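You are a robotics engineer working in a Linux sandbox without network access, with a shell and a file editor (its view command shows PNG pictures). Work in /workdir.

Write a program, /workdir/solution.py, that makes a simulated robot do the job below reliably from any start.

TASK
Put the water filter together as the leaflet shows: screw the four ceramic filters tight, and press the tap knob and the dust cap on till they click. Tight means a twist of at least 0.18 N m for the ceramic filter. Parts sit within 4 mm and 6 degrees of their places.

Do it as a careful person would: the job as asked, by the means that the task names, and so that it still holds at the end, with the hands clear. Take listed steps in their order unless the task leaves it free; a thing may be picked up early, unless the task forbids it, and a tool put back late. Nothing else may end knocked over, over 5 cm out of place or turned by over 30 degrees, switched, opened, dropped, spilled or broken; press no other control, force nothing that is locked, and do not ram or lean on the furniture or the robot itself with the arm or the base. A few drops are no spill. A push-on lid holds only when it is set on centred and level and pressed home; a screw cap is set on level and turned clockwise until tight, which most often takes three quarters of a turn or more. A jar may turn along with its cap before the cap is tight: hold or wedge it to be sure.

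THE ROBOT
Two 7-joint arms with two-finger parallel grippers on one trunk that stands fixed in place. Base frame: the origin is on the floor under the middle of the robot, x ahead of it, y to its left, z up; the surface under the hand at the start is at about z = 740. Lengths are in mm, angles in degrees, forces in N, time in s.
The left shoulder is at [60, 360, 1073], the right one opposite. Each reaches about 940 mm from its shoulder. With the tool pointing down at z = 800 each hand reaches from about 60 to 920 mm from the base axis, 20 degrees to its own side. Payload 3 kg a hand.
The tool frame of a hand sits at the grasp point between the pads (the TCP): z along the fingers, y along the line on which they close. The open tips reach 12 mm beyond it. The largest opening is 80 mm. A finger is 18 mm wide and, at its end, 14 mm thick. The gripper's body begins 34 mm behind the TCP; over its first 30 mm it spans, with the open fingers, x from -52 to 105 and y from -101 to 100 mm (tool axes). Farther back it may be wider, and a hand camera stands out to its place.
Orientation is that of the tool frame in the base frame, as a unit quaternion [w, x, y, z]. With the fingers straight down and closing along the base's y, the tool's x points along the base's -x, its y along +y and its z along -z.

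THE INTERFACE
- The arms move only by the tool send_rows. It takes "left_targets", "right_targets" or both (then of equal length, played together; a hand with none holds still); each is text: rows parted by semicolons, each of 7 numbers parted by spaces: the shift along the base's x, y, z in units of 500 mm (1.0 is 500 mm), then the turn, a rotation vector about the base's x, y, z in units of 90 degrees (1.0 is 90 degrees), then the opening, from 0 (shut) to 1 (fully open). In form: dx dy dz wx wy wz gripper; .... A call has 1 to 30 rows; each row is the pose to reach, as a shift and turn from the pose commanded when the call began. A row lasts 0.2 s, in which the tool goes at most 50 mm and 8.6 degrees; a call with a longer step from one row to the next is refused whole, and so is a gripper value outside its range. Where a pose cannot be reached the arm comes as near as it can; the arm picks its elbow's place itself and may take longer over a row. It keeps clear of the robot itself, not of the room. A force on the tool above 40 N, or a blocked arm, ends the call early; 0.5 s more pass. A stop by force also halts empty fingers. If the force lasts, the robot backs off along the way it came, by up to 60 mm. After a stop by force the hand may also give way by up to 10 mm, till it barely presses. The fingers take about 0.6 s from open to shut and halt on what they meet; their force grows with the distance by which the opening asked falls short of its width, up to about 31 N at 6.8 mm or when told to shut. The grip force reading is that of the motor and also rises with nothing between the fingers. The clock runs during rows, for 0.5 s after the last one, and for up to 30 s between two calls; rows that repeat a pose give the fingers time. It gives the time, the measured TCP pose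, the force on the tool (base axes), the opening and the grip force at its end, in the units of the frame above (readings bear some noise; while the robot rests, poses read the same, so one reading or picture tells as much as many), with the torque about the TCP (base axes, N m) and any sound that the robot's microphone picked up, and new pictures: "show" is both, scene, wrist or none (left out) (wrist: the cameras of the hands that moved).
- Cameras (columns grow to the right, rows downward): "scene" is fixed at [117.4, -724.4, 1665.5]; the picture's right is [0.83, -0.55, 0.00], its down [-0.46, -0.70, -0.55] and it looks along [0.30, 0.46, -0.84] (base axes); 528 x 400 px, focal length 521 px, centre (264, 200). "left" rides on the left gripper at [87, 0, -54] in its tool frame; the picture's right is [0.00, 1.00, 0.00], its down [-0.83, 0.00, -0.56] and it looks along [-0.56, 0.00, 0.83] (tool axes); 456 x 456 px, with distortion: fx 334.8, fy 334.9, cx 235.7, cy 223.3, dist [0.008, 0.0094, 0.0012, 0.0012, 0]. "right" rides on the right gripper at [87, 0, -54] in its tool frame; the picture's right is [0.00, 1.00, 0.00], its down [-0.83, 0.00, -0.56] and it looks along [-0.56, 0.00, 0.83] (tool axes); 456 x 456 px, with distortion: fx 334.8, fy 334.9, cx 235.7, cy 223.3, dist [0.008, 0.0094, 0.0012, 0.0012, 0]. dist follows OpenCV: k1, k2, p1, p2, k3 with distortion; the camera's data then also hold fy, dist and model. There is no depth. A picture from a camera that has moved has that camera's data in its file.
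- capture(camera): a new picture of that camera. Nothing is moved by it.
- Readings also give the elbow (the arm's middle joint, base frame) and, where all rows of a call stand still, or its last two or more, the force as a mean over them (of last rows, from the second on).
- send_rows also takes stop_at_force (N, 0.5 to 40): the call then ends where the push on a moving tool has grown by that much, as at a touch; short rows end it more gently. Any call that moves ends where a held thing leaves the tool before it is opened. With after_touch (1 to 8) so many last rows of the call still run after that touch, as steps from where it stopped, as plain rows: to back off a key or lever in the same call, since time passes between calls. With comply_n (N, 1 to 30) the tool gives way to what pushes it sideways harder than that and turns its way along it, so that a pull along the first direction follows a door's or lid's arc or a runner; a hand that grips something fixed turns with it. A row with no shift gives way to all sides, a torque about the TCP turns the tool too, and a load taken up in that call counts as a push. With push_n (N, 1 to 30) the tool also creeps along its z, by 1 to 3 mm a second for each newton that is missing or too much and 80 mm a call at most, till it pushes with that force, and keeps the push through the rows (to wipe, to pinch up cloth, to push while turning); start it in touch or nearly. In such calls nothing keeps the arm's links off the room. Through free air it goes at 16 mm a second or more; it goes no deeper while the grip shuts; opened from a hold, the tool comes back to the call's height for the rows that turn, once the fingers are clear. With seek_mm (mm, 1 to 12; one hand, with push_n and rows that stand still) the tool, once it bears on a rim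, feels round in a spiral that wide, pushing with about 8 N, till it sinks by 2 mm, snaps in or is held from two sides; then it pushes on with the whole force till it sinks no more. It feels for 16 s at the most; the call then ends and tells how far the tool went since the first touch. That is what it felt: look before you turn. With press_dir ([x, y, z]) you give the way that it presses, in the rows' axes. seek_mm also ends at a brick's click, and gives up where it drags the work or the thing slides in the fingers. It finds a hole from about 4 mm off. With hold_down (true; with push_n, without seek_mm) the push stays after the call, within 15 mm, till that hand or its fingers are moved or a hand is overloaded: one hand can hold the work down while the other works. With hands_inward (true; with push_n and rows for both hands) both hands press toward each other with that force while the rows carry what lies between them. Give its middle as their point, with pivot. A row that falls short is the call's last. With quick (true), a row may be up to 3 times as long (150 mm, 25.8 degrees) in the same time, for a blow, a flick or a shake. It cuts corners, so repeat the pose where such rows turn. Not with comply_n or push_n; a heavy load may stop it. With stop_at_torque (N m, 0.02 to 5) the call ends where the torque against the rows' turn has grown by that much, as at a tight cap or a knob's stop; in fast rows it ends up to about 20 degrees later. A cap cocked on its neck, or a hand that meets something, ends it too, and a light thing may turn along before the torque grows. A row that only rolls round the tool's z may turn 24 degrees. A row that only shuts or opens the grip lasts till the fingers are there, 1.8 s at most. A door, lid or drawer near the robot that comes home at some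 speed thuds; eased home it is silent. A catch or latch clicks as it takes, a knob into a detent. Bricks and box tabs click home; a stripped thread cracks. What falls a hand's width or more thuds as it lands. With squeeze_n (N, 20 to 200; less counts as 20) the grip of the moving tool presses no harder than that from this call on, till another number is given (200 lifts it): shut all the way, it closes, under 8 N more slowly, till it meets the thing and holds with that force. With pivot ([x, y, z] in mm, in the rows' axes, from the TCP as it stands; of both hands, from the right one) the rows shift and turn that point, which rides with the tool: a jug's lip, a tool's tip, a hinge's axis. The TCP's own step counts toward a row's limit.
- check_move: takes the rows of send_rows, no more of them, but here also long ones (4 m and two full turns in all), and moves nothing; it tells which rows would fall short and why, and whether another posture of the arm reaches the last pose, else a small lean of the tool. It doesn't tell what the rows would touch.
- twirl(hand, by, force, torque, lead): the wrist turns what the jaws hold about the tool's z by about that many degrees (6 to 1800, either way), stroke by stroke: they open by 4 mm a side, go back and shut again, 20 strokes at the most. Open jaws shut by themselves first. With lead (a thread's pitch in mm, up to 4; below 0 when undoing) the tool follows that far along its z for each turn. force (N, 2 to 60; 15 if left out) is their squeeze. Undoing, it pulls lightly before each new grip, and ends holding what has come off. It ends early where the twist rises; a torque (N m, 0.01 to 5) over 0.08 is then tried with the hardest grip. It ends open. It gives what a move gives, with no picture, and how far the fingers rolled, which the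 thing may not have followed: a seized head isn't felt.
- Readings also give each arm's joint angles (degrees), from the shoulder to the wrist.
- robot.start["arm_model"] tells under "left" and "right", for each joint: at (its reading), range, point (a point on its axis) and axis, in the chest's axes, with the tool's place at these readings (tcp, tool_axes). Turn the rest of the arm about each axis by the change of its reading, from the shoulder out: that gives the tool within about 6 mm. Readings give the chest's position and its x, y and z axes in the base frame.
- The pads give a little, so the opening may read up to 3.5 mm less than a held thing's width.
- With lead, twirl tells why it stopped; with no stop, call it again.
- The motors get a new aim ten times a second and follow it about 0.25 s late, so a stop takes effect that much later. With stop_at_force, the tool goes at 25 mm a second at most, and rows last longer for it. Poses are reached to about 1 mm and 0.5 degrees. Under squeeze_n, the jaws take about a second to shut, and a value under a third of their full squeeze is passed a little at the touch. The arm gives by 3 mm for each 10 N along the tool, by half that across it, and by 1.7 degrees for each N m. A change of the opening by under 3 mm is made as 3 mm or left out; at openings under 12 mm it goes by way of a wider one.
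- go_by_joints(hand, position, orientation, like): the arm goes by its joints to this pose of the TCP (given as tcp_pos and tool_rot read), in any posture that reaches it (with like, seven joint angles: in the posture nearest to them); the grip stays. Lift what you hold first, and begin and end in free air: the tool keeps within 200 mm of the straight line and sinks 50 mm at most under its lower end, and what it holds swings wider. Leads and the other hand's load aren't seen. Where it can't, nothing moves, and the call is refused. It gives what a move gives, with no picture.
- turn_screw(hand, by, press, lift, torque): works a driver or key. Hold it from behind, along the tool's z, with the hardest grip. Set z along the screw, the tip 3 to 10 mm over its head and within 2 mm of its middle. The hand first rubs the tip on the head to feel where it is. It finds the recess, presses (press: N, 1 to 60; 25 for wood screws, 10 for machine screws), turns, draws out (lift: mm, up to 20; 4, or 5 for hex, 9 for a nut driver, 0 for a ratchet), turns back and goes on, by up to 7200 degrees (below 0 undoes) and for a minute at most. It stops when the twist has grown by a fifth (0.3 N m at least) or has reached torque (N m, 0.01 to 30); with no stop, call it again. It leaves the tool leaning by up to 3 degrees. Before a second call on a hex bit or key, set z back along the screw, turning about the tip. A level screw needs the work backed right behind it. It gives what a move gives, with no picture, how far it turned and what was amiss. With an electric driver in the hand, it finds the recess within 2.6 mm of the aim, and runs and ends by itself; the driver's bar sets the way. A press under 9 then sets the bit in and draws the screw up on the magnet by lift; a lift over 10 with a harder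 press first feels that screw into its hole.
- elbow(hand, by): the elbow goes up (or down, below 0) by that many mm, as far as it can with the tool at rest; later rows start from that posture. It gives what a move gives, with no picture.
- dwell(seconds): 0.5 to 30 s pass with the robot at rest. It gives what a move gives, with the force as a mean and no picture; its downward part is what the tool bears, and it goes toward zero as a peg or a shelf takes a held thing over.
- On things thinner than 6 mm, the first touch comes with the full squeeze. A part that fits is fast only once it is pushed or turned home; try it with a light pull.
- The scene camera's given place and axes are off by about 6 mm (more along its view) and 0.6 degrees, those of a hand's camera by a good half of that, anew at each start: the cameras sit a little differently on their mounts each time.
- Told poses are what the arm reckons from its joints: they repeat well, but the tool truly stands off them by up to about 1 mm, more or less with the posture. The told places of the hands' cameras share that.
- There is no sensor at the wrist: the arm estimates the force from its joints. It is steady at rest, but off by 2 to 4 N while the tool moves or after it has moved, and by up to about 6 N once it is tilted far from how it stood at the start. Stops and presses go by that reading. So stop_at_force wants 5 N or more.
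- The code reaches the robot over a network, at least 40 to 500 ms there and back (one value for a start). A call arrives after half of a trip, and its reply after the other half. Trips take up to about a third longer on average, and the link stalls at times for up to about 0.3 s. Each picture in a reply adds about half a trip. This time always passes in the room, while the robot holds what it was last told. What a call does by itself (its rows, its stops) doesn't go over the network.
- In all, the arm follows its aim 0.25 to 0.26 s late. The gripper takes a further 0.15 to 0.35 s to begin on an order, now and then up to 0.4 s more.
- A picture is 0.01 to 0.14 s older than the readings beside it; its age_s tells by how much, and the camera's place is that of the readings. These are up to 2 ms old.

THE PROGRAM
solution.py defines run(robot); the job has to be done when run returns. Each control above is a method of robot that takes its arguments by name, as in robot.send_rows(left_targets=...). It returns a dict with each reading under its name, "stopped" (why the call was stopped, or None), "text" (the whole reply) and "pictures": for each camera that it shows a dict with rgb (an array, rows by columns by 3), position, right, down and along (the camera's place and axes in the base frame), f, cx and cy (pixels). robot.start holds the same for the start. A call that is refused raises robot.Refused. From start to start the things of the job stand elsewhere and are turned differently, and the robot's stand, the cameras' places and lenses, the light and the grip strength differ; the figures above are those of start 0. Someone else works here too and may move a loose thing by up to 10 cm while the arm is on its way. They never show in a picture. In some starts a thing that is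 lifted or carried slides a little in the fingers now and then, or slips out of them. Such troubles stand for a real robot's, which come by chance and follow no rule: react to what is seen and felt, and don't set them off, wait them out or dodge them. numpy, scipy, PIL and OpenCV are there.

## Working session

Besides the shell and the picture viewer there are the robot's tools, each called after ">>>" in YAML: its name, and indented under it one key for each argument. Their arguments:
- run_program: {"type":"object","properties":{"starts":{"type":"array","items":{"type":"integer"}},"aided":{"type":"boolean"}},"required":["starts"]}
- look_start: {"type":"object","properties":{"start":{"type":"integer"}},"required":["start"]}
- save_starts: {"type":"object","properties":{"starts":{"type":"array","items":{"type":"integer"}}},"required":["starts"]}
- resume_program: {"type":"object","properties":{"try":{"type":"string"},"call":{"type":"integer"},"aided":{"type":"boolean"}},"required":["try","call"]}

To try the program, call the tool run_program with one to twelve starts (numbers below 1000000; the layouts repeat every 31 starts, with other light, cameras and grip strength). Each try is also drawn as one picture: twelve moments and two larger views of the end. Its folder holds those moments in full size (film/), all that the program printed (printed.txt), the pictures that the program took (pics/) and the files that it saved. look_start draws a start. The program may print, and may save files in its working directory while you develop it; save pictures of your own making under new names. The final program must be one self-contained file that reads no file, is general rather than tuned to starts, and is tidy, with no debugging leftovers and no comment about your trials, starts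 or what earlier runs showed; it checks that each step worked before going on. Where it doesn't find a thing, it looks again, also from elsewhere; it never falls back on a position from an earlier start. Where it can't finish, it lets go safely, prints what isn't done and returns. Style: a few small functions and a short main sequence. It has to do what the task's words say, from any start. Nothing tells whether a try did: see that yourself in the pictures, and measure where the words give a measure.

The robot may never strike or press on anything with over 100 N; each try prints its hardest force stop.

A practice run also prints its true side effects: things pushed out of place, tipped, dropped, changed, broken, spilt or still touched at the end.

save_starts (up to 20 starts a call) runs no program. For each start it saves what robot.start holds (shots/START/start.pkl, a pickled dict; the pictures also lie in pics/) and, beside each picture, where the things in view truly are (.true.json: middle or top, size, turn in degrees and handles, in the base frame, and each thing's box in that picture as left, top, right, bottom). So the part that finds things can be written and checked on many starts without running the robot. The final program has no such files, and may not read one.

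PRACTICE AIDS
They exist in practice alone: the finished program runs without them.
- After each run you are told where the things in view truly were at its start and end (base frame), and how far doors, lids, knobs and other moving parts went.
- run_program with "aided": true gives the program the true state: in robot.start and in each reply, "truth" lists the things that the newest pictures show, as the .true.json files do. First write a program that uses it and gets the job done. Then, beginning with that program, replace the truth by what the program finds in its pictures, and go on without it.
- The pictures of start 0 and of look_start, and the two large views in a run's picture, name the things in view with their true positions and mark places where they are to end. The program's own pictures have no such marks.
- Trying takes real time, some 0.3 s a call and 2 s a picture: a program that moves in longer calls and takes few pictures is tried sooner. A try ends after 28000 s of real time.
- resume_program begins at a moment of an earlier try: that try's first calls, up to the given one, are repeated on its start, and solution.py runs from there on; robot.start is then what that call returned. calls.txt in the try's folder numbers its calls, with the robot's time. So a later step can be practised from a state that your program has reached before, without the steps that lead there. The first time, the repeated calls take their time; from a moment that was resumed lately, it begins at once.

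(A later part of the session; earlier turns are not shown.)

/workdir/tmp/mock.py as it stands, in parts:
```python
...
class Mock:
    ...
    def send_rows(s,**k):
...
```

View /workdir/tmp/a.png

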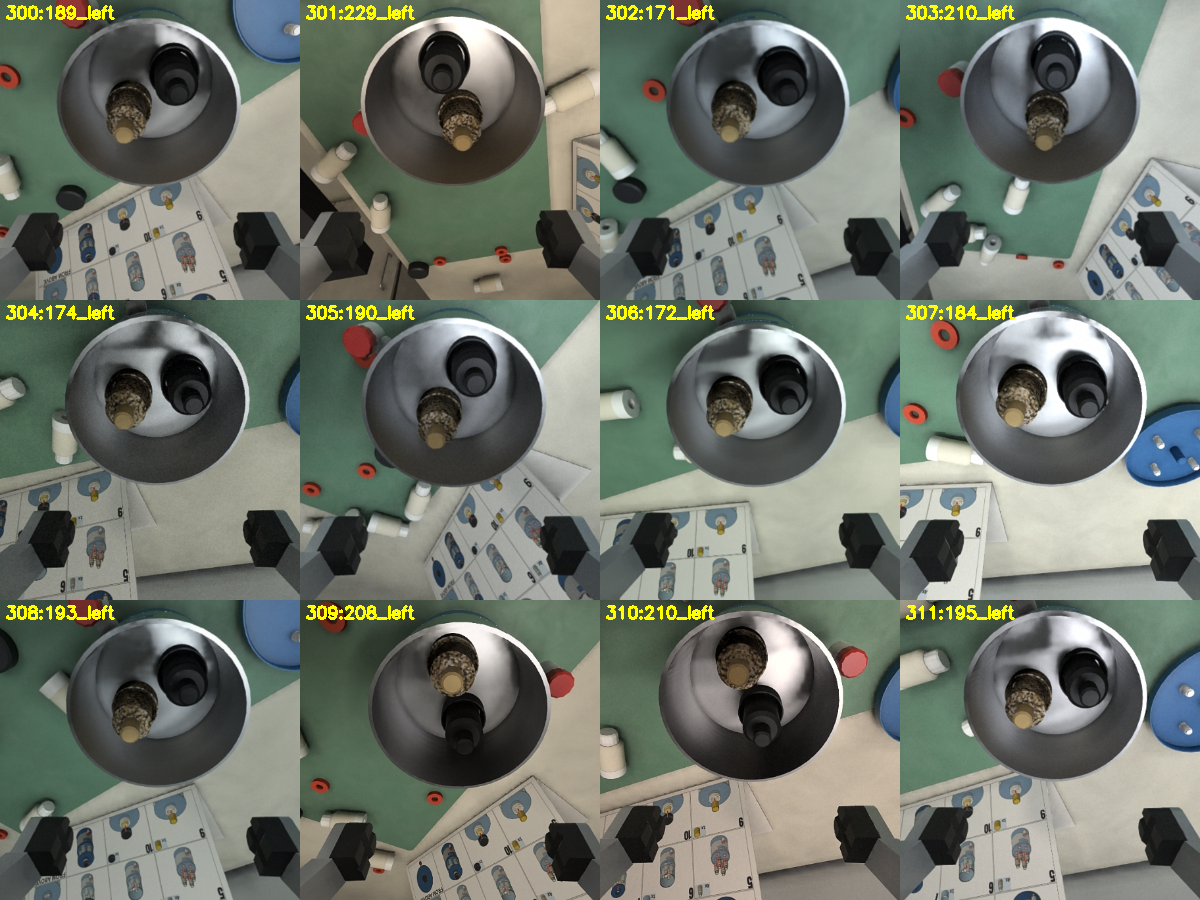

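View /workdir/tmp/b.png

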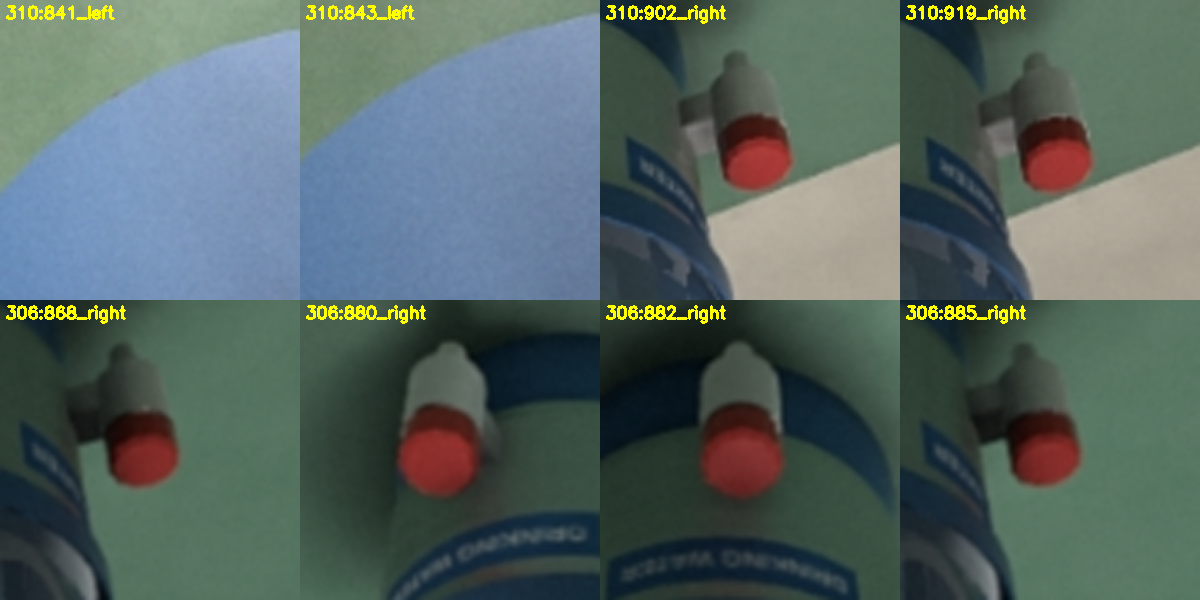

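>>> run_program:
  starts: [312,313,314,315,316,317]

```text
start 312: the program ran to its end; ended at 1700 s after 800 calls; force stops 0; side effects: none; picture: runs/042_start312/film.png
truly, at the start (base frame, mm): steel filter tank middle [573.0, -9.0, 819.0], turned -90.0 degrees; black cartridge middle [380.0, -38.0, 789.0], turned 170.0 degrees; beige cartridge middle [583.0, -503.0, 780.0], turned 129.0 degrees; blue filter plate middle [654.0, 165.0, 769.0], turned -2.0 degrees; red rubber washer middle [694.0, -452.0, 753.0], turned -177.0 degrees; red rubber washer middle [375.0, -95.0, 753.0], turned 112.0 degrees; red rubber washer middle [377.0, -468.0, 753.0], turned 160.0 degrees; red rubber washer middle [526.0, -350.0, 753.0], turned -77.0 degrees; clear upper tank middle [675.0, 423.0, 796.0], turned -54.0 degrees; blue filter lid middle [443.0, 201.0, 762.0], turned 93.0 degrees; white filler cup middle [482.0, 458.0, 760.0], turned 30.0 degrees; yellow felt plug middle [394.0, 492.0, 757.0], turned 109.0 degrees; red tap knob middle [562.0, -400.0, 762.0], turned 72.0 degrees; ceramic filter middle [377.0, -323.0, 768.0], turned 77.0 degrees; ceramic filter middle [468.0, -147.0, 768.0], turned -157.0 degrees; ceramic filter middle [619.0, -350.0, 768.0], turned -166.0 degrees
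truly, at the end (base frame, mm): steel filter tank middle [574.0, -4.0, 819.0], turned -92.0 degrees; blue filter plate middle [593.0, -5.0, 902.0], turned -2.0 degrees; red rubber washer middle [621.0, -36.0, 897.0], turned 108.0 degrees; red rubber washer middle [624.0, 23.0, 897.0], turned -101.0 degrees; red rubber washer middle [561.0, -34.0, 897.0], turned -50.0 degrees; clear upper tank middle [592.0, -6.0, 942.0], turned -87.0 degrees; blue filter lid middle [592.0, -5.0, 997.0], turned 76.0 degrees; white filler cup middle [593.0, -5.0, 1010.0], turned -88.0 degrees; yellow felt plug middle [593.0, -5.0, 1018.0], turned -49.0 degrees; red tap knob middle [493.0, -2.0, 831.0], turned 137.0 degrees; ceramic filter middle [564.0, 26.0, 941.0], turned -130.0 degrees; ceramic filter middle [562.0, -34.0, 941.0], turned -177.0 degrees; ceramic filter middle [624.0, 24.0, 941.0], turned -130.0 degrees; ceramic filter middle [622.0, -36.0, 941.0], turned -124.0 degrees; black dust cap middle [593.0, -5.0, 1034.0], turned 26.0 degrees; green painted board middle [531.0, -9.0, 744.0], turned -90.0 degrees
The water filter is put together.

start 313: the program ran to its end; ended at 1712 s after 925 calls; force stops 0; side effects: none; picture: runs/042_start313/film.png
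truly, at the start (base frame, mm): steel filter tank middle [572.0, 20.0, 819.0], turned -90.0 degrees; black cartridge middle [416.0, 42.0, 789.0], turned 162.0 degrees; beige cartridge middle [415.0, -475.0, 780.0], turned -58.0 degrees; blue filter plate middle [645.0, 197.0, 769.0], turned -95.0 degrees; red rubber washer middle [348.0, -398.0, 752.0], turned 80.0 degrees; red rubber washer middle [601.0, -367.0, 753.0], turned 133.0 degrees; red rubber washer middle [532.0, -502.0, 744.0], turned 39.0 degrees; red rubber washer middle [513.0, -421.0, 753.0], turned -136.0 degrees; clear upper tank middle [662.0, 423.0, 798.0], turned -17.0 degrees; blue filter lid middle [419.0, 303.0, 762.0], turned 162.0 degrees; white filler cup middle [360.0, 141.0, 762.0], turned 56.0 degrees; yellow felt plug middle [458.0, 590.0, 757.0], turned 87.0 degrees; red tap knob middle [653.0, -167.0, 762.0], turned 25.0 degrees; ceramic filter middle [452.0, -248.0, 767.0], turned 163.0 degrees; ceramic filter middle [513.0, -265.0, 767.0], turned 89.0 degrees; ceramic filter middle [611.0, -302.0, 767.0], turned 123.0 degrees
truly, at the end (base frame, mm): steel filter tank middle [574.0, 23.0, 819.0], turned -92.0 degrees; blue filter plate middle [593.0, 22.0, 902.0], turned -92.0 degrees; red rubber washer middle [621.0, -9.0, 897.0], turned -7.0 degrees; red rubber washer middle [562.0, -7.0, 897.0], turned 166.0 degrees; red rubber washer middle [624.0, 52.0, 897.0], turned 99.0 degrees; clear upper tank middle [593.0, 23.0, 942.0], turned -78.0 degrees; blue filter lid middle [593.0, 22.0, 997.0], turned 70.0 degrees; white filler cup middle [593.0, 21.0, 1010.0], turned 3.0 degrees; yellow felt plug middle [592.0, 21.0, 1018.0], turned -53.0 degrees; red tap knob middle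 [494.0, 25.0, 831.0], turned -159.0 degrees; ceramic filter middle [563.0, 53.0, 941.0], turned -117.0 degrees; ceramic filter middle [623.0, 51.0, 941.0], turned -154.0 degrees; ceramic filter middle [622.0, -9.0, 941.0], turned 79.0 degrees; ceramic filter middle [562.0, -7.0, 941.0], turned -99.0 degrees; black dust cap middle [593.0, 21.0, 1034.0], turned 54.0 degrees; green painted board middle [531.0, 21.0, 744.0], turned -90.0 degrees
Trouble: the fingers did not get hold of the washer
Trouble: the filter slipped
Trouble: the fingers did not get hold of the plug
The water filter is put together.

start 314: the program ran to its end; ended at 1640 s after 837 calls; force stops 1, the hardest at 40 N; side effects: none; picture: runs/042_start314/film.png
truly, at the start (base frame, mm): steel filter tank middle [472.0, 20.0, 819.0], turned -90.0 degrees; black cartridge middle [512.0, -505.0, 760.0], turned -180.0 degrees; beige cartridge middle [273.0, -323.0, 789.0], turned 63.0 degrees; blue filter plate middle [602.0, 252.0, 769.0], turned 129.0 degrees; red rubber washer middle [480.0, -177.0, 753.0], turned 16.0 degrees; red rubber washer middle [282.0, -513.0, 744.0], turned 69.0 degrees; red rubber washer middle [369.0, -100.0, 753.0], turned 1.0 degrees; red rubber washer middle [412.0, -413.0, 753.0], turned -44.0 degrees; clear upper tank middle [433.0, 502.0, 796.0], turned -107.0 degrees; blue filter lid middle [342.0, 310.0, 762.0], turned -90.0 degrees; white filler cup middle [252.0, 179.0, 762.0], turned -2.0 degrees; red tap knob middle [573.0, -140.0, 762.0], turned 56.0 degrees; ceramic filter middle [511.0, -101.0, 768.0], turned 8.0 degrees; ceramic filter middle [253.0, -116.0, 767.0], turned 11.0 degrees; ceramic filter middle [418.0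, -229.0, 768.0], turned 30.0 degrees; ceramic filter middle [579.0, -352.0, 768.0], turned -5.0 degrees
truly, at the end (base frame, mm): steel filter tank middle [475.0, 17.0, 819.0], turned -90.0 degrees; blue filter plate middle [495.0, 17.0, 902.0], turned 90.0 degrees; red rubber washer middle [464.0, 48.0, 897.0], turned 58.0 degrees; red rubber washer middle [524.0, -13.0, 897.0], turned 99.0 degrees; red rubber washer middle [464.0, -13.0, 897.0], turned -1.0 degrees; red rubber washer middle [525.0, 47.0, 897.0], turned 27.0 degrees; clear upper tank middle [495.0, 17.0, 942.0], turned 163.0 degrees; blue filter lid middle [495.0, 17.0, 997.0], turned -120.0 degrees; white filler cup middle [493.0, 17.0, 1010.0], turned -94.0 degrees; yellow felt plug middle [494.0, 17.0, 1018.0], turned 144.0 degrees; red tap knob middle [395.0, 18.0, 831.0], turned -176.0 degrees; ceramic filter middle [525.0, -13.0, 941.0], turned -171.0 degrees; ceramic filter middle [465.0, -13.0, 941.0], turned -108.0 degrees; ceramic filter middle [465.0, 47.0, 941.0], turned -67.0 degrees; ceramic filter middle [525.0, 47.0, 941.0], turned -102.0 degrees; black dust cap middle [493.0, 17.0, 1034.0], turned -67.0 degrees
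Trouble: the filter slipped
The water filter is put together.

start 315: the program ran to its end; ended at 1356 s after 618 calls; force stops 1, the hardest at 40 N; side effects: none; picture: runs/042_start315/film.png
truly, at the start (base frame, mm): steel filter tank middle [472.0, 20.0, 819.0], turned -90.0 degrees; beige cartridge middle [316.0, -120.0, 789.0], turned -176.0 degrees; blue filter plate middle [628.0, 207.0, 768.0], turned -96.0 degrees; red rubber washer middle [401.0, -327.0, 753.0], turned 100.0 degrees; red rubber washer middle [445.0, -156.0, 753.0], turned 170.0 degrees; red rubber washer middle [289.0, -208.0, 753.0], turned -139.0 degrees; red rubber washer middle [571.0, -286.0, 753.0], turned -133.0 degrees; clear upper tank middle [584.0, 388.0, 798.0], turned 179.0 degrees; blue filter lid middle [342.0, 310.0, 762.0], turned -90.0 degrees; white filler cup middle [320.0, 2.0, 762.0], turned 5.0 degrees; yellow felt plug middle [270.0, 569.0, 757.0], turned 1.0 degrees; red tap knob middle [559.0, -338.0, 762.0], turned -27.0 degrees; ceramic filter middle [581.0, -448.0, 766.0], turned -153.0 degrees; ceramic filter middle [323.0, -331.0, 768.0], turned -90.0 degrees; ceramic filter middle [441.0, -460.0, 758.0], turned 109.0 degrees; ceramic filter middle [330.0, -546.0, 759.0], turned 112.0 degrees
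truly, at the end (base frame, mm): steel filter tank middle [473.0, 20.0, 819.0], turned -90.0 degrees; black cartridge middle [490.0, 53.0, 839.0], turned 50.0 degrees; beige cartridge middle [490.0, -12.0, 839.0], turned -176.0 degrees; blue filter plate middle [423.0, 207.0, 769.0], turned -149.0 degrees; red rubber washer middle [520.0, -190.0, 753.0], turned 40.0 degrees; red rubber washer middle [416.0, 151.0, 753.0], turned 152.0 degrees; clear upper tank middle [584.0, 388.0, 798.0], turned 179.0 degrees; blue filter lid middle [341.0, 312.0, 762.0], turned -89.0 degrees; white filler cup middle [320.0, 2.0, 762.0], turned 5.0 degrees; yellow felt plug middle [270.0, 569.0, 757.0], turned 1.0 degrees; red tap knob middle [392.0, 20.0, 831.0], turned 154.0 degrees; ceramic filter middle [581.0, -448.0, 766.0], turned -153.0 degrees; ceramic filter middle [323.0, -331.0, 768.0], turned -90.0 degrees; ceramic filter middle [441.0, -460.0, 758.0], turned 109.0 degrees; ceramic filter middle [330.0, -546.0, 759.0], turned 112.0 degrees; black dust cap middle [485.0, -319.0, 759.0], turned -39.0 degrees
Trouble: the washer does not sit as it should
Trouble: the plate is not where it was
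Trouble: the plate is not where it was
Trouble: the plate is not where it was
Trouble: the plate is not where it was
Trouble: the plate is not where it was
Trouble: the plate is not where it was
Trouble: the plate is not where it was
Not done: the step 'mount' kept failing; washer not mounted; washer not mounted; filter not mounted; filter not mounted; filter not mounted; filter not mounted; clear not mounted; lid not mounted; cup not mounted; plug not mounted; cap not mounted

start 316: the program ran to its end; ended at 1695 s after 807 calls; force stops 1, the hardest at 40 N; side effects: none; picture: runs/042_start316/film.png
truly, at the start (base frame, mm): steel filter tank middle [473.0, 70.0, 819.0], turned -90.0 degrees; black cartridge middle [300.0, -110.0, 789.0], turned 93.0 degrees; beige cartridge middle [381.0, -451.0, 760.0], turned -178.0 degrees; blue filter plate middle [518.0, 260.0, 769.0], turned -90.0 degrees; red rubber washer middle [421.0, -134.0, 753.0], turned 87.0 degrees; red rubber washer middle [474.0, -480.0, 744.0], turned -81.0 degrees; red rubber washer middle [257.0, -289.0, 753.0], turned 134.0 degrees; red rubber washer middle [289.0, -207.0, 753.0], turned -33.0 degrees; clear upper tank middle [581.0, 471.0, 797.0], turned 117.0 degrees; blue filter lid middle [342.0, 360.0, 762.0], turned -90.0 degrees; white filler cup middle [307.0, 166.0, 762.0], turned -76.0 degrees; red tap knob middle [530.0, -350.0, 762.0], turned 48.0 degrees; ceramic filter middle [413.0, -49.0, 767.0], turned -75.0 degrees; ceramic filter middle [577.0, -251.0, 767.0], turned -170.0 degrees; ceramic filter middle [495.0, -267.0, 767.0], turned -116.0 degrees; ceramic filter middle [586.0, -328.0, 767.0], turned 106.0 degrees
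truly, at the end (base frame, mm): steel filter tank middle [474.0, 71.0, 819.0], turned -91.0 degrees; blue filter plate middle [493.0, 70.0, 902.0], turned -91.0 degrees; red rubber washer middle [461.0, 41.0, 897.0], turned 84.0 degrees; red rubber washer middle [523.0, 100.0, 897.0], turned -8.0 degrees; red rubber washer middle [522.0, 39.0, 897.0], turned -169.0 degrees; clear upper tank middle [494.0, 70.0, 942.0], turned 85.0 degrees; blue filter lid middle [493.0, 70.0, 997.0], turned -136.0 degrees; white filler cup middle [492.0, 70.0, 1010.0], turned -77.0 degrees; yellow felt plug middle [492.0, 69.0, 1018.0], turned -85.0 degrees; red tap knob middle [393.0, 72.0, 831.0], turned 165.0 degrees; ceramic filter middle [462.0, 41.0, 941.0], turned 58.0 degrees; ceramic filter middle [463.0, 101.0, 941.0], turned -137.0 degrees; ceramic filter middle [523.0, 99.0, 941.0], turned -122.0 degrees; ceramic filter middle [522.0, 39.0, 941.0], turned -131.0 degrees; black dust cap middle [492.0, 70.0, 1034.0], turned 103.0 degrees; green painted board middle [430.0, 70.0, 744.0], turned -90.0 degrees
The water filter is put together.

start 317: the program ran to its end; ended at 1563 s after 827 calls; force stops 0; side effects: none; picture: runs/042_start317/film.png
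truly, at the start (base frame, mm): steel filter tank middle [572.0, 20.0, 819.0], turned -90.0 degrees; black cartridge middle [578.0, -281.0, 789.0], turned 179.0 degrees; beige cartridge middle [445.0, -136.0, 789.0], turned -11.0 degrees; blue filter plate middle [665.0, 220.0, 769.0], turned -91.0 degrees; red rubber washer middle [369.0, 22.0, 753.0], turned -169.0 degrees; red rubber washer middle [389.0, -265.0, 753.0], turned 161.0 degrees; red rubber washer middle [638.0, -168.0, 753.0], turned -73.0 degrees; red rubber washer middle [612.0, -339.0, 753.0], turned 28.0 degrees; clear upper tank middle [672.0, 409.0, 798.0], turned -84.0 degrees; blue filter lid middle [442.0, 310.0, 762.0], turned -90.0 degrees; white filler cup middle [483.0, 181.0, 762.0], turned -124.0 degrees; yellow felt plug middle [545.0, 516.0, 757.0], turned -177.0 degrees; red tap knob middle [381.0, -460.0, 753.0], turned -152.0 degrees; ceramic filter middle [386.0, -39.0, 767.0], turned 123.0 degrees; ceramic filter middle [575.0, -114.0, 767.0], turned 107.0 degrees; ceramic filter middle [689.0, -92.0, 767.0], turned 95.0 degrees
truly, at the end (base frame, mm): steel filter tank middle [573.0, 19.0, 819.0], turned -92.0 degrees; blue filter plate middle [591.0, 19.0, 902.0], turned -92.0 degrees; red rubber washer middle [619.0, -12.0, 897.0], turned -156.0 degrees; red rubber washer middle [562.0, 49.0, 897.0], turned -126.0 degrees; red rubber washer middle [560.0, -10.0, 897.0], turned -74.0 degrees; red rubber washer middle [622.0, 48.0, 897.0], turned 52.0 degrees; clear upper tank middle [591.0, 18.0, 942.0], turned -146.0 degrees; blue filter lid middle [591.0, 18.0, 997.0], turned -122.0 degrees; white filler cup middle [592.0, 19.0, 1010.0], turned -125.0 degrees;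 yellow felt plug middle [592.0, 19.0, 1018.0], turned 139.0 degrees; red tap knob middle [493.0, 22.0, 831.0], turned 131.0 degrees; ceramic filter middle [562.0, 50.0, 941.0], turned 87.0 degrees; ceramic filter middle [620.0, -12.0, 941.0], turned -98.0 degrees; ceramic filter middle [560.0, -10.0, 941.0], turned 19.0 degrees; ceramic filter middle [622.0, 48.0, 941.0], turned -126.0 degrees; black dust cap middle [592.0, 19.0, 1034.0], turned 37.0 degrees
Trouble: the filter is not where it was
The water filter is put together.
```

View /workdir/runs/042_start315/film.png

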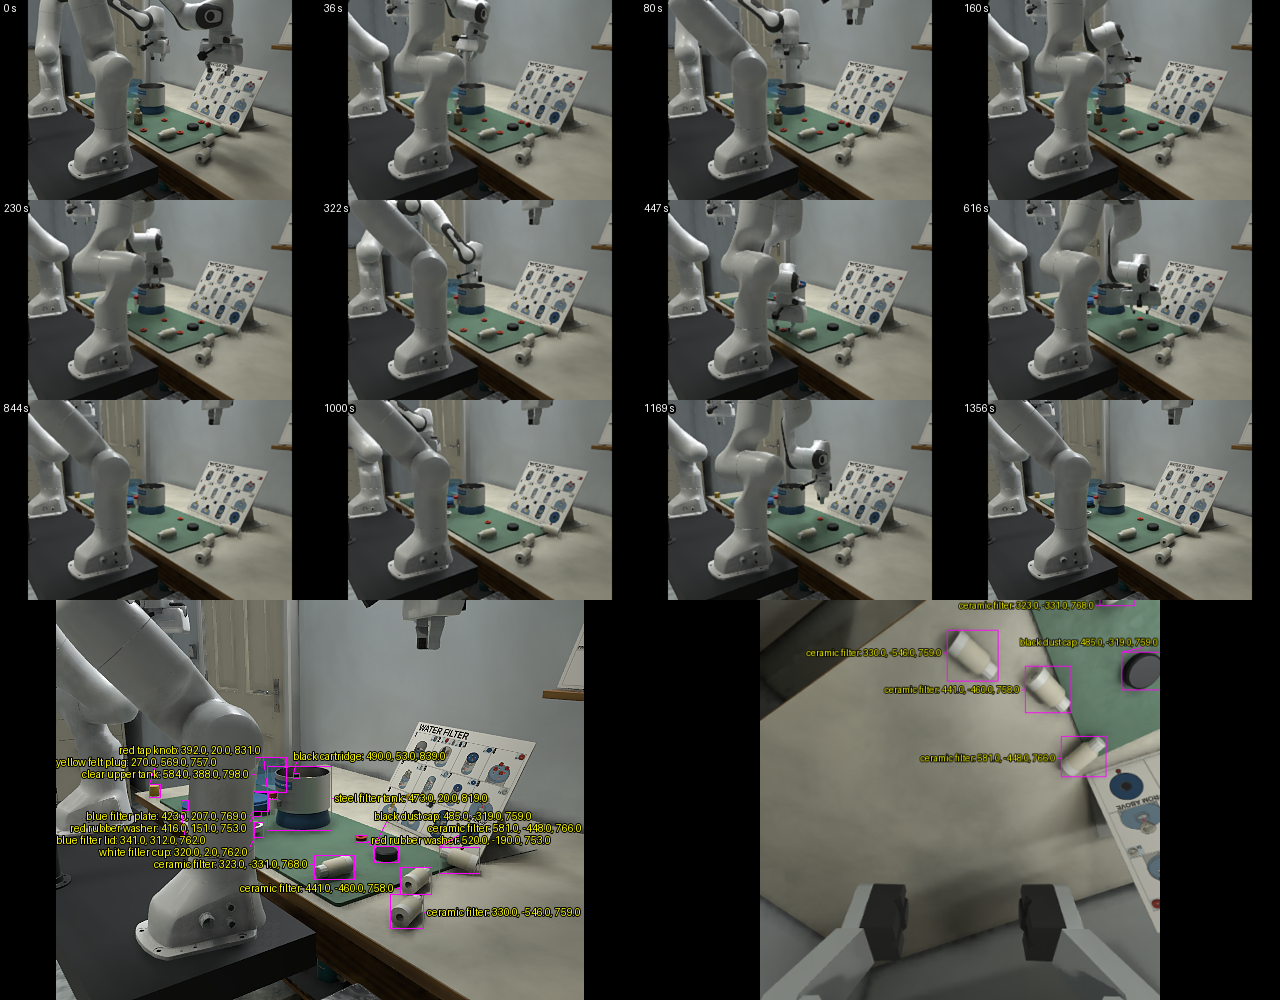

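```bash
cd /workdir && cat > tmp/sheet.py <<'EOF'
import sys,glob,json,cv2,numpy as np
run,a,b=sys.argv[1],int(sys.argv[2]),int(sys.argv[3]);size=int(sys.argv[4]) if len(sys.argv)>4 else 220;cols=1400//size
fs=sorted([f for f in glob.glob(f'/workdir/runs/{run}/pics/*.png') if 'scene' not in f and a<=int(f.split('/')[-1].split('_')[0])<=b],key=lambda f:int(f.split('/')[-1].split('_')[0]))
T=[]
for f in fs:
    im=cv2.resize(cv2.imread(f),(size,size),interpolation=cv2.INTER_AREA);cv2.putText(im,f.split('/')[-1][:-4],(4,16),0,.5,(0,255,255),2);T.append(im)
T+=[np.zeros_like(T[0])]*(-len(T)%cols)
cv2.imwrite('/workdir/tmp/a.png',np.vstack([np.hstack(T[i:i+cols]) for i in range(0,len(T),cols)]));print(len(fs))
EOF
python tmp/sheet.py 042_start315 170 330; ls runs/042_start315/pics | grep png | tr '\n' ' ' | sed 's/.png//g'
```

```text
43
000_left 000_right 000_scene 003_right 007_left 010_left 012_left 014_left 017_left 019_left 023_right 025_right 028_right 030_right 033_right 036_right 039_right 043_right 047_right 053_left 057_left 061_left 064_left 073_right 075_right 083_right 085_right 090_right 096_right 098_right 107_right 109_right 121_right 123_right 128_right 132_right 135_right 142_right 144_right 150_left 152_left 156_left 161_left 163_left 171_left 173_left 176_left 178_left 182_left 184_left 188_left 192_left 194_left 202_left 204_left 209_right 212_right 216_right 219_right 221_right 228_right 230_right 234_right 237_right 241_right 245_right 247_right 254_right 256_right 260_right 262_right 267_right 271_right 273_right 280_right 282_right 289_left 291_left 293_left 296_left 302_right 304_right 308_right 313_right 319_right 327_left 330_left 333_left 337_left 342_right 345_right 349_right 353_right 359_right 369_left 371_left 377_left 384_left 388_right 390_right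 392_right 394_right 398_right 401_left 403_left 405_left 407_left 409_left 414_right 416_right 420_right 424_right 429_right 439_left 442_left 444_left 447_left 451_right 453_right 455_right 457_right 459_right 463_left 465_left 467_left 469_left 471_left 476_right 478_right 482_right 486_right 491_right 500_left 502_left 504_left 506_left 509_right 511_right 513_right 515_right 517_right 520_left 523_left 525_left 527_left 529_left 534_right 536_right 540_right 544_right 550_right 557_left 559_left 562_left 565_left 569_right 571_right 573_right 575_right 577_right 580_left 582_left 584_left 586_left 588_left 593_right 595_right 599_right 603_right 610_right 619_left 621_left 623_left 626_left 630_right 632_right 634_right 636_right 638_right 641_left 643_left 645_left 647_left 649_left 654_right 656_right 660_right 664_right 669_right 
```

View /workdir/tmp/a.png

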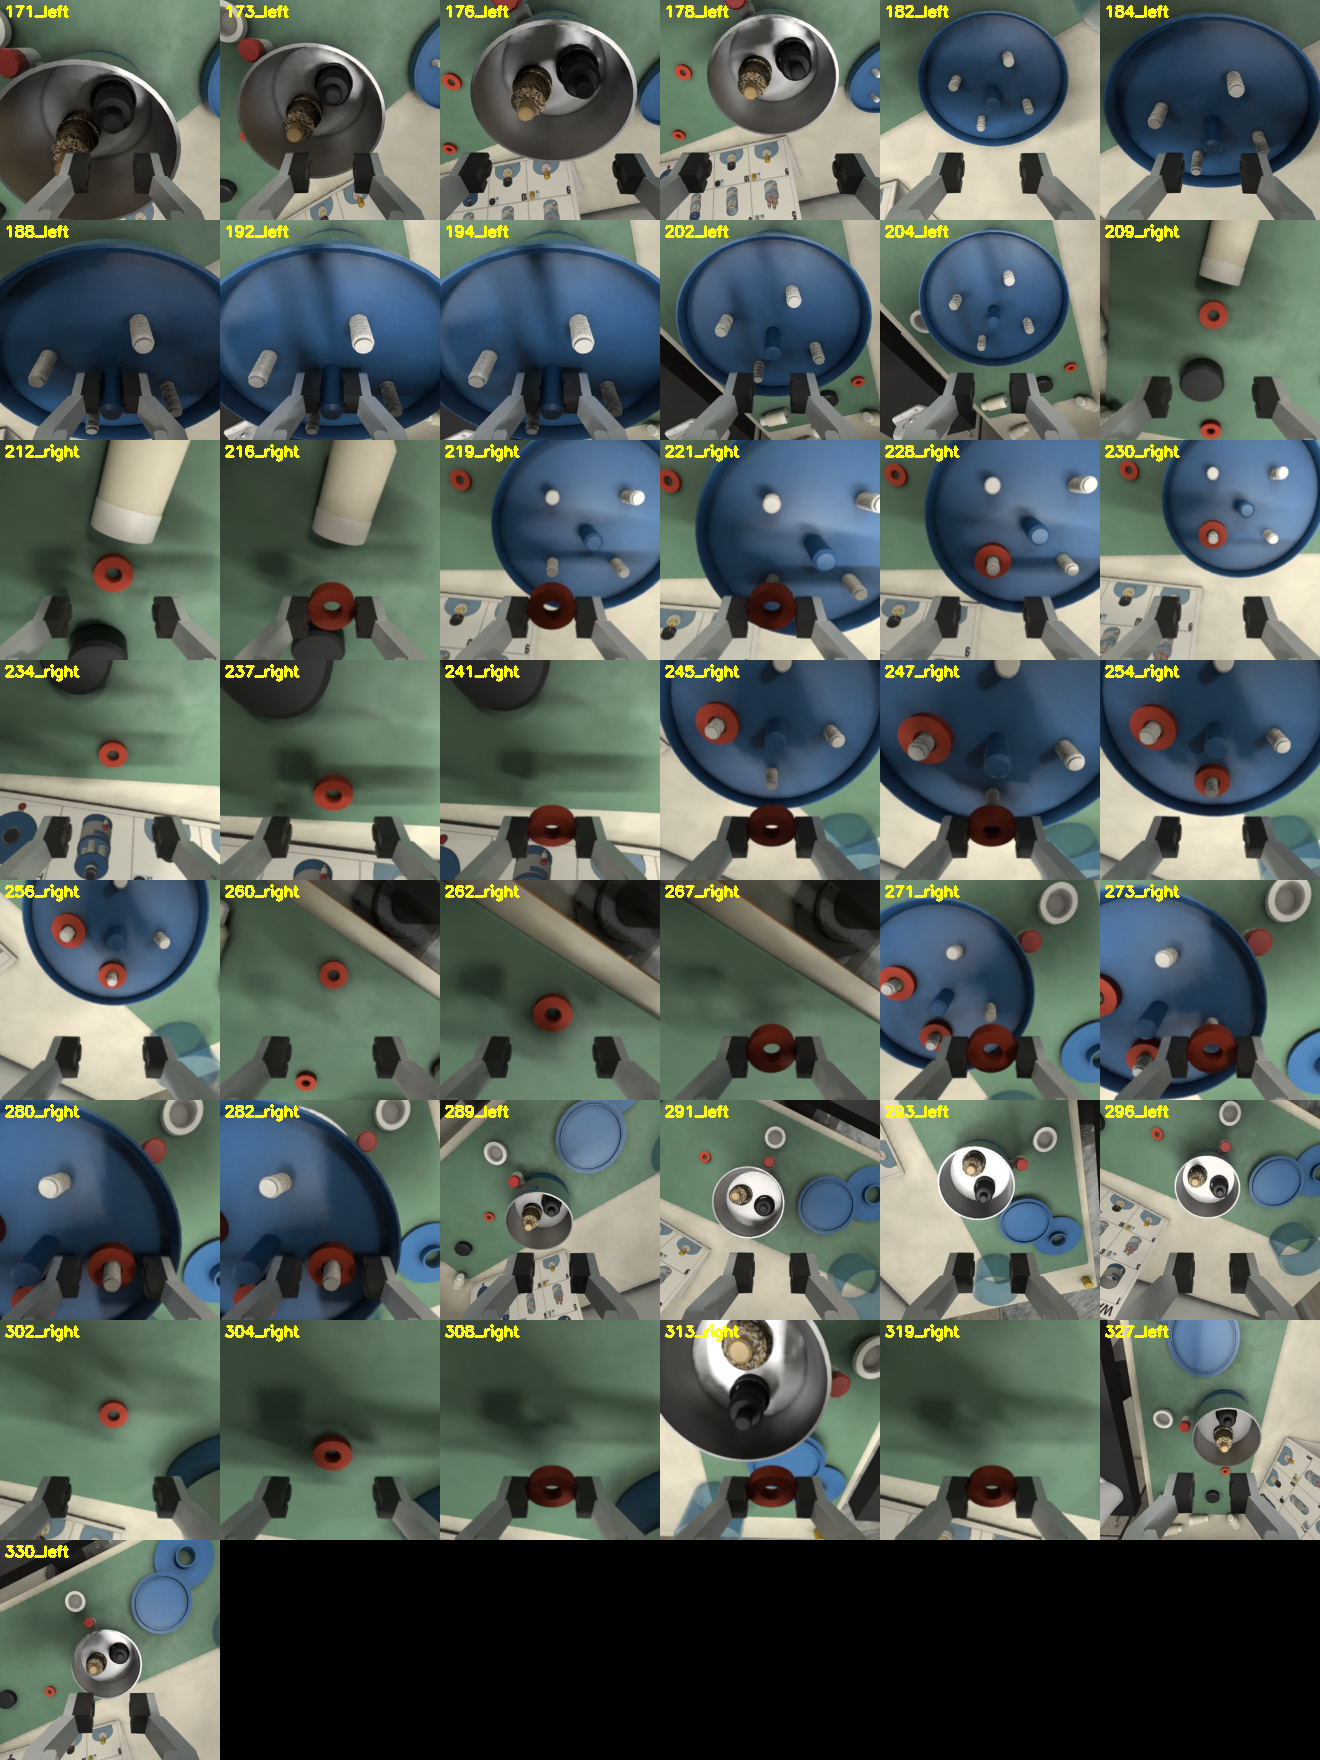

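```bash
cd /workdir && cat runs/042_start315/pics/273_right.json | head -c 700; echo; cat runs/042_start315/pics/280_right.json | head -c 700; echo; awk '$4=="capture"{n++} {print $0, "cap#" n}' runs/042_start315/calls.txt | sed -n 235,275p; ls runs/042_start315/pics/*.png | grep -v 000_ | awk -F/ '{n++; if ($NF ~ /^(271|273|280|282|289)/) print n, $NF}'; grep -h -A3 "passed its limit at 40" runs/03[5-9]*/log.txt | grep -E "send_rows \{\}" | cut -c1-220
```

```text
{"position": [430.3, -11.8, 1006.1], "right": [-0.882, 0.4704, 0.0279], "down": [0.4523, 0.8283, 0.3307], "along": [0.1325, 0.3043, -0.9433], "f": 334.8, "cx": 235.7, "cy": 223.3, "fy": 334.9, "dist": [0.008, 0.0094, 0.0012, 0.0012, 0], "model": "radial", "age_s": 0.039}
{"position": [436.5, -1.7, 1023.7], "right": [-0.8813, 0.4713, 0.0366], "down": [0.4565, 0.8286, 0.324], "along": [0.1223, 0.3023, -0.9453], "f": 334.8, "cx": 235.7, "cy": 223.3, "fy": 334.9, "dist": [0.008, 0.0094, 0.0012, 0.0012, 0], "model": "radial", "age_s": 0.038}
235 458.3 s capture cap#70
236 461.0 s send_rows cap#70
237 461.3 s capture cap#71
238 463.9 s send_rows cap#71
239 464.9 s send_rows cap#71
240 468.4 s send_rows cap#71
241 469.9 s send_rows cap#71
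242 472.4 s send_rows cap#71
243 472.6 s capture cap#72
244 473.9 s send_rows cap#72
245 474.1 s capture cap#73
246 475.8 s send_rows cap#73
247 477.5 s send_rows cap#73
248 480.1 s send_rows cap#73
249 483.2 s go_by_joints cap#73
250 485.1 s go_by_joints cap#73
251 488.9 s go_by_joints cap#73
252 489.1 s capture cap#74
253 491.9 s go_by_joints cap#74
254 492.2 s capture cap#75
255 495.4 s go_by_joints cap#75
256 495.6 s capture cap#76
257 498.3 s go_by_joints cap#76
258 498.5 s capture cap#77
259 518.8 s go_by_joints cap#77
260 520.9 s send_rows cap#77
261 523.5 s go_by_joints cap#77
262 525.2 s go_by_joints cap#77
263 525.5 s capture cap#78
264 529.5 s send_rows cap#78
265 529.8 s capture cap#79
266 533.6 s send_rows cap#79
267 535.8 s send_rows cap#79
268 537.6 s send_rows cap#79
269 537.8 s capture cap#80
270 540.1 s go_by_joints cap#80
271 541.8 s go_by_joints cap#80
272 543.9 s go_by_joints cap#80
273 544.9 s go_by_joints cap#80
274 545.1 s capture cap#81
275 547.3 s send_rows cap#81
70 271_right.png
71 273_right.png
72 280_right.png
73 282_right.png
74 289_left.png
 186   call 315 send_rows {} | stopped in row 1 (right hand): the force on the tool passed its limit at 40 N (the readings are [] [-0.9, 1.6, -0.1] [ 398.8 -354.7  753.1]
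 139   call 211 send_rows {} | stopped in row 1 (right hand): the force on the tool passed its limit at 40 N (the readings are [] [-0.8, -0.2, 0.2] [563.2  51.2 904.9]
 175   call 213 send_rows {} | stopped in row 1 (right hand): the force on the tool passed its limit at 40 N (the readings are [] [-1.3, 1.4, 0.4] [562.4 149.8 904.9]
 203   call 272 send_rows {} | stopped in row 3 (right hand): the held thing left the tool; the commanded pose is now the meas [] [1.5, 1.0, 0.7] [ 400.  -354.1  752.9]
 207   call 245 send_rows {} | stopped in row 1 (right hand): the force on the tool passed its limit at 40 N (the readings are [] [-2.0, 1.9, 0.7] [ 397.7 -354.   753.2]
```

```bash
cd /workdir && cat > solution.py <<'EOF'
def run(robot):
    s = robot.start
    print("start", s["right_tcp_pos"], s["right_opening"], s["right_contact_force"], s["stopped"])
    for _ in range(3):
        r = robot.send_rows(right_targets=";".join(["0 0 0 0 0 0 0.485"] * 3))
        print(r["right_tcp_pos"], r["right_opening"], r["right_grip_force"], r["right_contact_force"], r["stopped"])
    raise KeyError("probe only")
EOF
```

```text
(no output)
```

>>> resume_program:
  try: "042_start315"
  call: 240

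```text
start 315: the program crashed; ended at 473 s after 3 calls; force stops 0; side effects: wf plate is still touched; picture: runs/043_start315/film.png
truly, at the start (base frame, mm): steel filter tank middle [472.0, 20.0, 819.0], turned -90.0 degrees; beige cartridge middle [316.0, -120.0, 789.0], turned -176.0 degrees; blue filter plate middle [628.0, 207.0, 768.0], turned -96.0 degrees; red rubber washer middle [401.0, -327.0, 753.0], turned 100.0 degrees; red rubber washer middle [445.0, -156.0, 753.0], turned 170.0 degrees; red rubber washer middle [289.0, -208.0, 753.0], turned -139.0 degrees; red rubber washer middle [571.0, -286.0, 753.0], turned -133.0 degrees; clear upper tank middle [584.0, 388.0, 798.0], turned 179.0 degrees; blue filter lid middle [342.0, 310.0, 762.0], turned -90.0 degrees; white filler cup middle [320.0, 2.0, 762.0], turned 5.0 degrees; yellow felt plug middle [270.0, 569.0, 757.0], turned 1.0 degrees; red tap knob middle [559.0, -338.0, 762.0], turned -27.0 degrees; ceramic filter middle [581.0, -448.0, 766.0], turned -153.0 degrees; ceramic filter middle [323.0, -331.0, 768.0], turned -90.0 degrees; ceramic filter middle [441.0, -460.0, 758.0], turned 109.0 degrees; ceramic filter middle [330.0, -546.0, 759.0], turned 112.0 degrees
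truly, at the end (base frame, mm): steel filter tank middle [473.0, 20.0, 819.0], turned -90.0 degrees; blue filter plate middle [490.0, 20.0, 902.0], turned 179.0 degrees; red rubber washer middle [520.0, -11.0, 897.0], turned 84.0 degrees; red rubber washer middle [445.0, -156.0, 753.0], turned 170.0 degrees; red rubber washer middle [461.0, 50.0, 897.0], turned -113.0 degrees; red rubber washer middle [521.0, 50.0, 897.0], turned -89.0 degrees; clear upper tank middle [584.0, 388.0, 798.0], turned 179.0 degrees; blue filter lid middle [342.0, 310.0, 762.0], turned -90.0 degrees; white filler cup middle [320.0, 2.0, 762.0], turned 5.0 degrees; yellow felt plug middle [270.0, 569.0, 757.0], turned 1.0 degrees; red tap knob middle [392.0, 20.0, 831.0], turned 154.0 degrees; ceramic filter middle [581.0, -448.0, 766.0], turned -153.0 degrees; ceramic filter middle [323.0, -331.0, 768.0], turned -90.0 degrees; ceramic filter middle [441.0, -460.0, 758.0], turned 109.0 degrees; ceramic filter middle [330.0, -546.0, 759.0], turned 112.0 degrees; black dust cap middle [485.0, -319.0, 759.0], turned -39.0 degrees
start [460.8, 51.0, 908.6] 29.1 [-1.2, 1.3, 2.6] None
[461.4, 50.8, 908.6] 37.8 0.1 [0.4, 3.0, 2.5] None
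[461.3, 50.8, 908.6] 37.8 0.0 [0.4, 3.1, 2.8] None
[461.3, 50.9, 908.6] 37.8 0.1 [0.4, 3.1, 2.7] None
Traceback (most recent call last):
  File "solution.py", line 7, in run
    raise KeyError("probe only")
KeyError: 'probe only'
```

```bash
cd /workdir && cp tmp/final_041.py solution.py
```

```text
(no output)
```

```bash
cd /workdir && python - <<'EOF'
import cv2,numpy as np
T=[]
for n in ('273','280','282','254'):
    im=cv2.imread(f'runs/042_start315/pics/{n}_right.png')
    im=np.uint8(255*(im/255.)**0.6)[226:456,90:390]
    im=cv2.resize(im,None,fx=2.3,fy=2.3,interpolation=cv2.INTER_CUBIC);cv2.putText(im,n,(5,25),0,.9,(0,255,255),2);T.append(im)
cv2.imwrite('tmp/a.png',np.vstack([np.hstack(T[:2]),np.hstack(T[2:])]))
EOF
for f in 036_start210 037_start202 037_start200 037_start214 037_start221; do grep -n -B3 -A9 "send_rows {} | stopped in row 1.*40 N.* 904.9" runs/$f/log.txt | cut -c1-200; done; cat tmp/mv.py | head -30
```

```text
113- 175 base plate 0.66 [-0.  -0.1  0.1  0.  -0.   0.1]
114- 175 turn [ 0.   0.1  0.1 -0.   0.  -0. ]
115- 175 down [ 0.4  0.3 -0.2 -0.2  0.   0.1] 1.0
116: 175   call 213 send_rows {} | stopped in row 1 (right hand): the force on the tool passed its limit at 40 N (the readings are [] [-1.3, 1.4, 0.4] [562.4 149.8 904.9]
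117-v62v63 175 inspect washer 0.84 [-3.3  1.5 -0.   0.  -0.  -0. ]
118- 175 TROUBLE the washer does not sit as it should
119-v64v65v66v67 184 base plate 0.64 [-2.7  1.9 -0.6 -0.   0.   0.4]
120- 184 turn [ 0.1  0.1  1.1 -0.   0.  -0. ]
121- 187 == ('washer', 'plate', (-30, 30, 11)) wall 654 call 231
122- 189 plan washer [560. 152. 896.] 4.32 1.24 left 0.0 [ 31.   4.  -9. 125.   1.  51. -11.]
123-v68 190 look washer 0.75 0.75 [ 0.2  0.1  0.5 -0.  -0.  -0. ]
124-v69 191 look washer 0.82 0.82 [-0.1  0.1  0.4 -0.   0.  -0. ]
125- 191 gripped 29.2 29.8 [ 0.1 -0.   0.2]
import sys;sys.path.insert(0,'/workdir/tmp')
from vlib import *
# mv.py size cols run:i,j run:k ...
size,cols=int(sys.argv[1]),int(sys.argv[2]);ims=[]
for a in sys.argv[3:]:
    r,idx=a.split(':')
    for i in map(int,idx.split(',')):
        v=loadview(r,abs(i));ps=([v.held] if v.held else [])+[p for p in v.parts if np.linalg.norm(p.middle-v.eye)<400]
        im=draw(v,ps if i>=0 else [],size=size);cv2.putText(im,r[-2:]+':'+str(i),(size//2-30,16),0,.6,(0,255,255),2);ims.append(im)
ims+=[0*ims[0]]*(-len(ims)%cols)
cv2.imwrite('/workdir/tmp/a.png',np.vstack([np.hstack(ims[i:i+cols]) for i in range(0,len(ims),cols)]))
```

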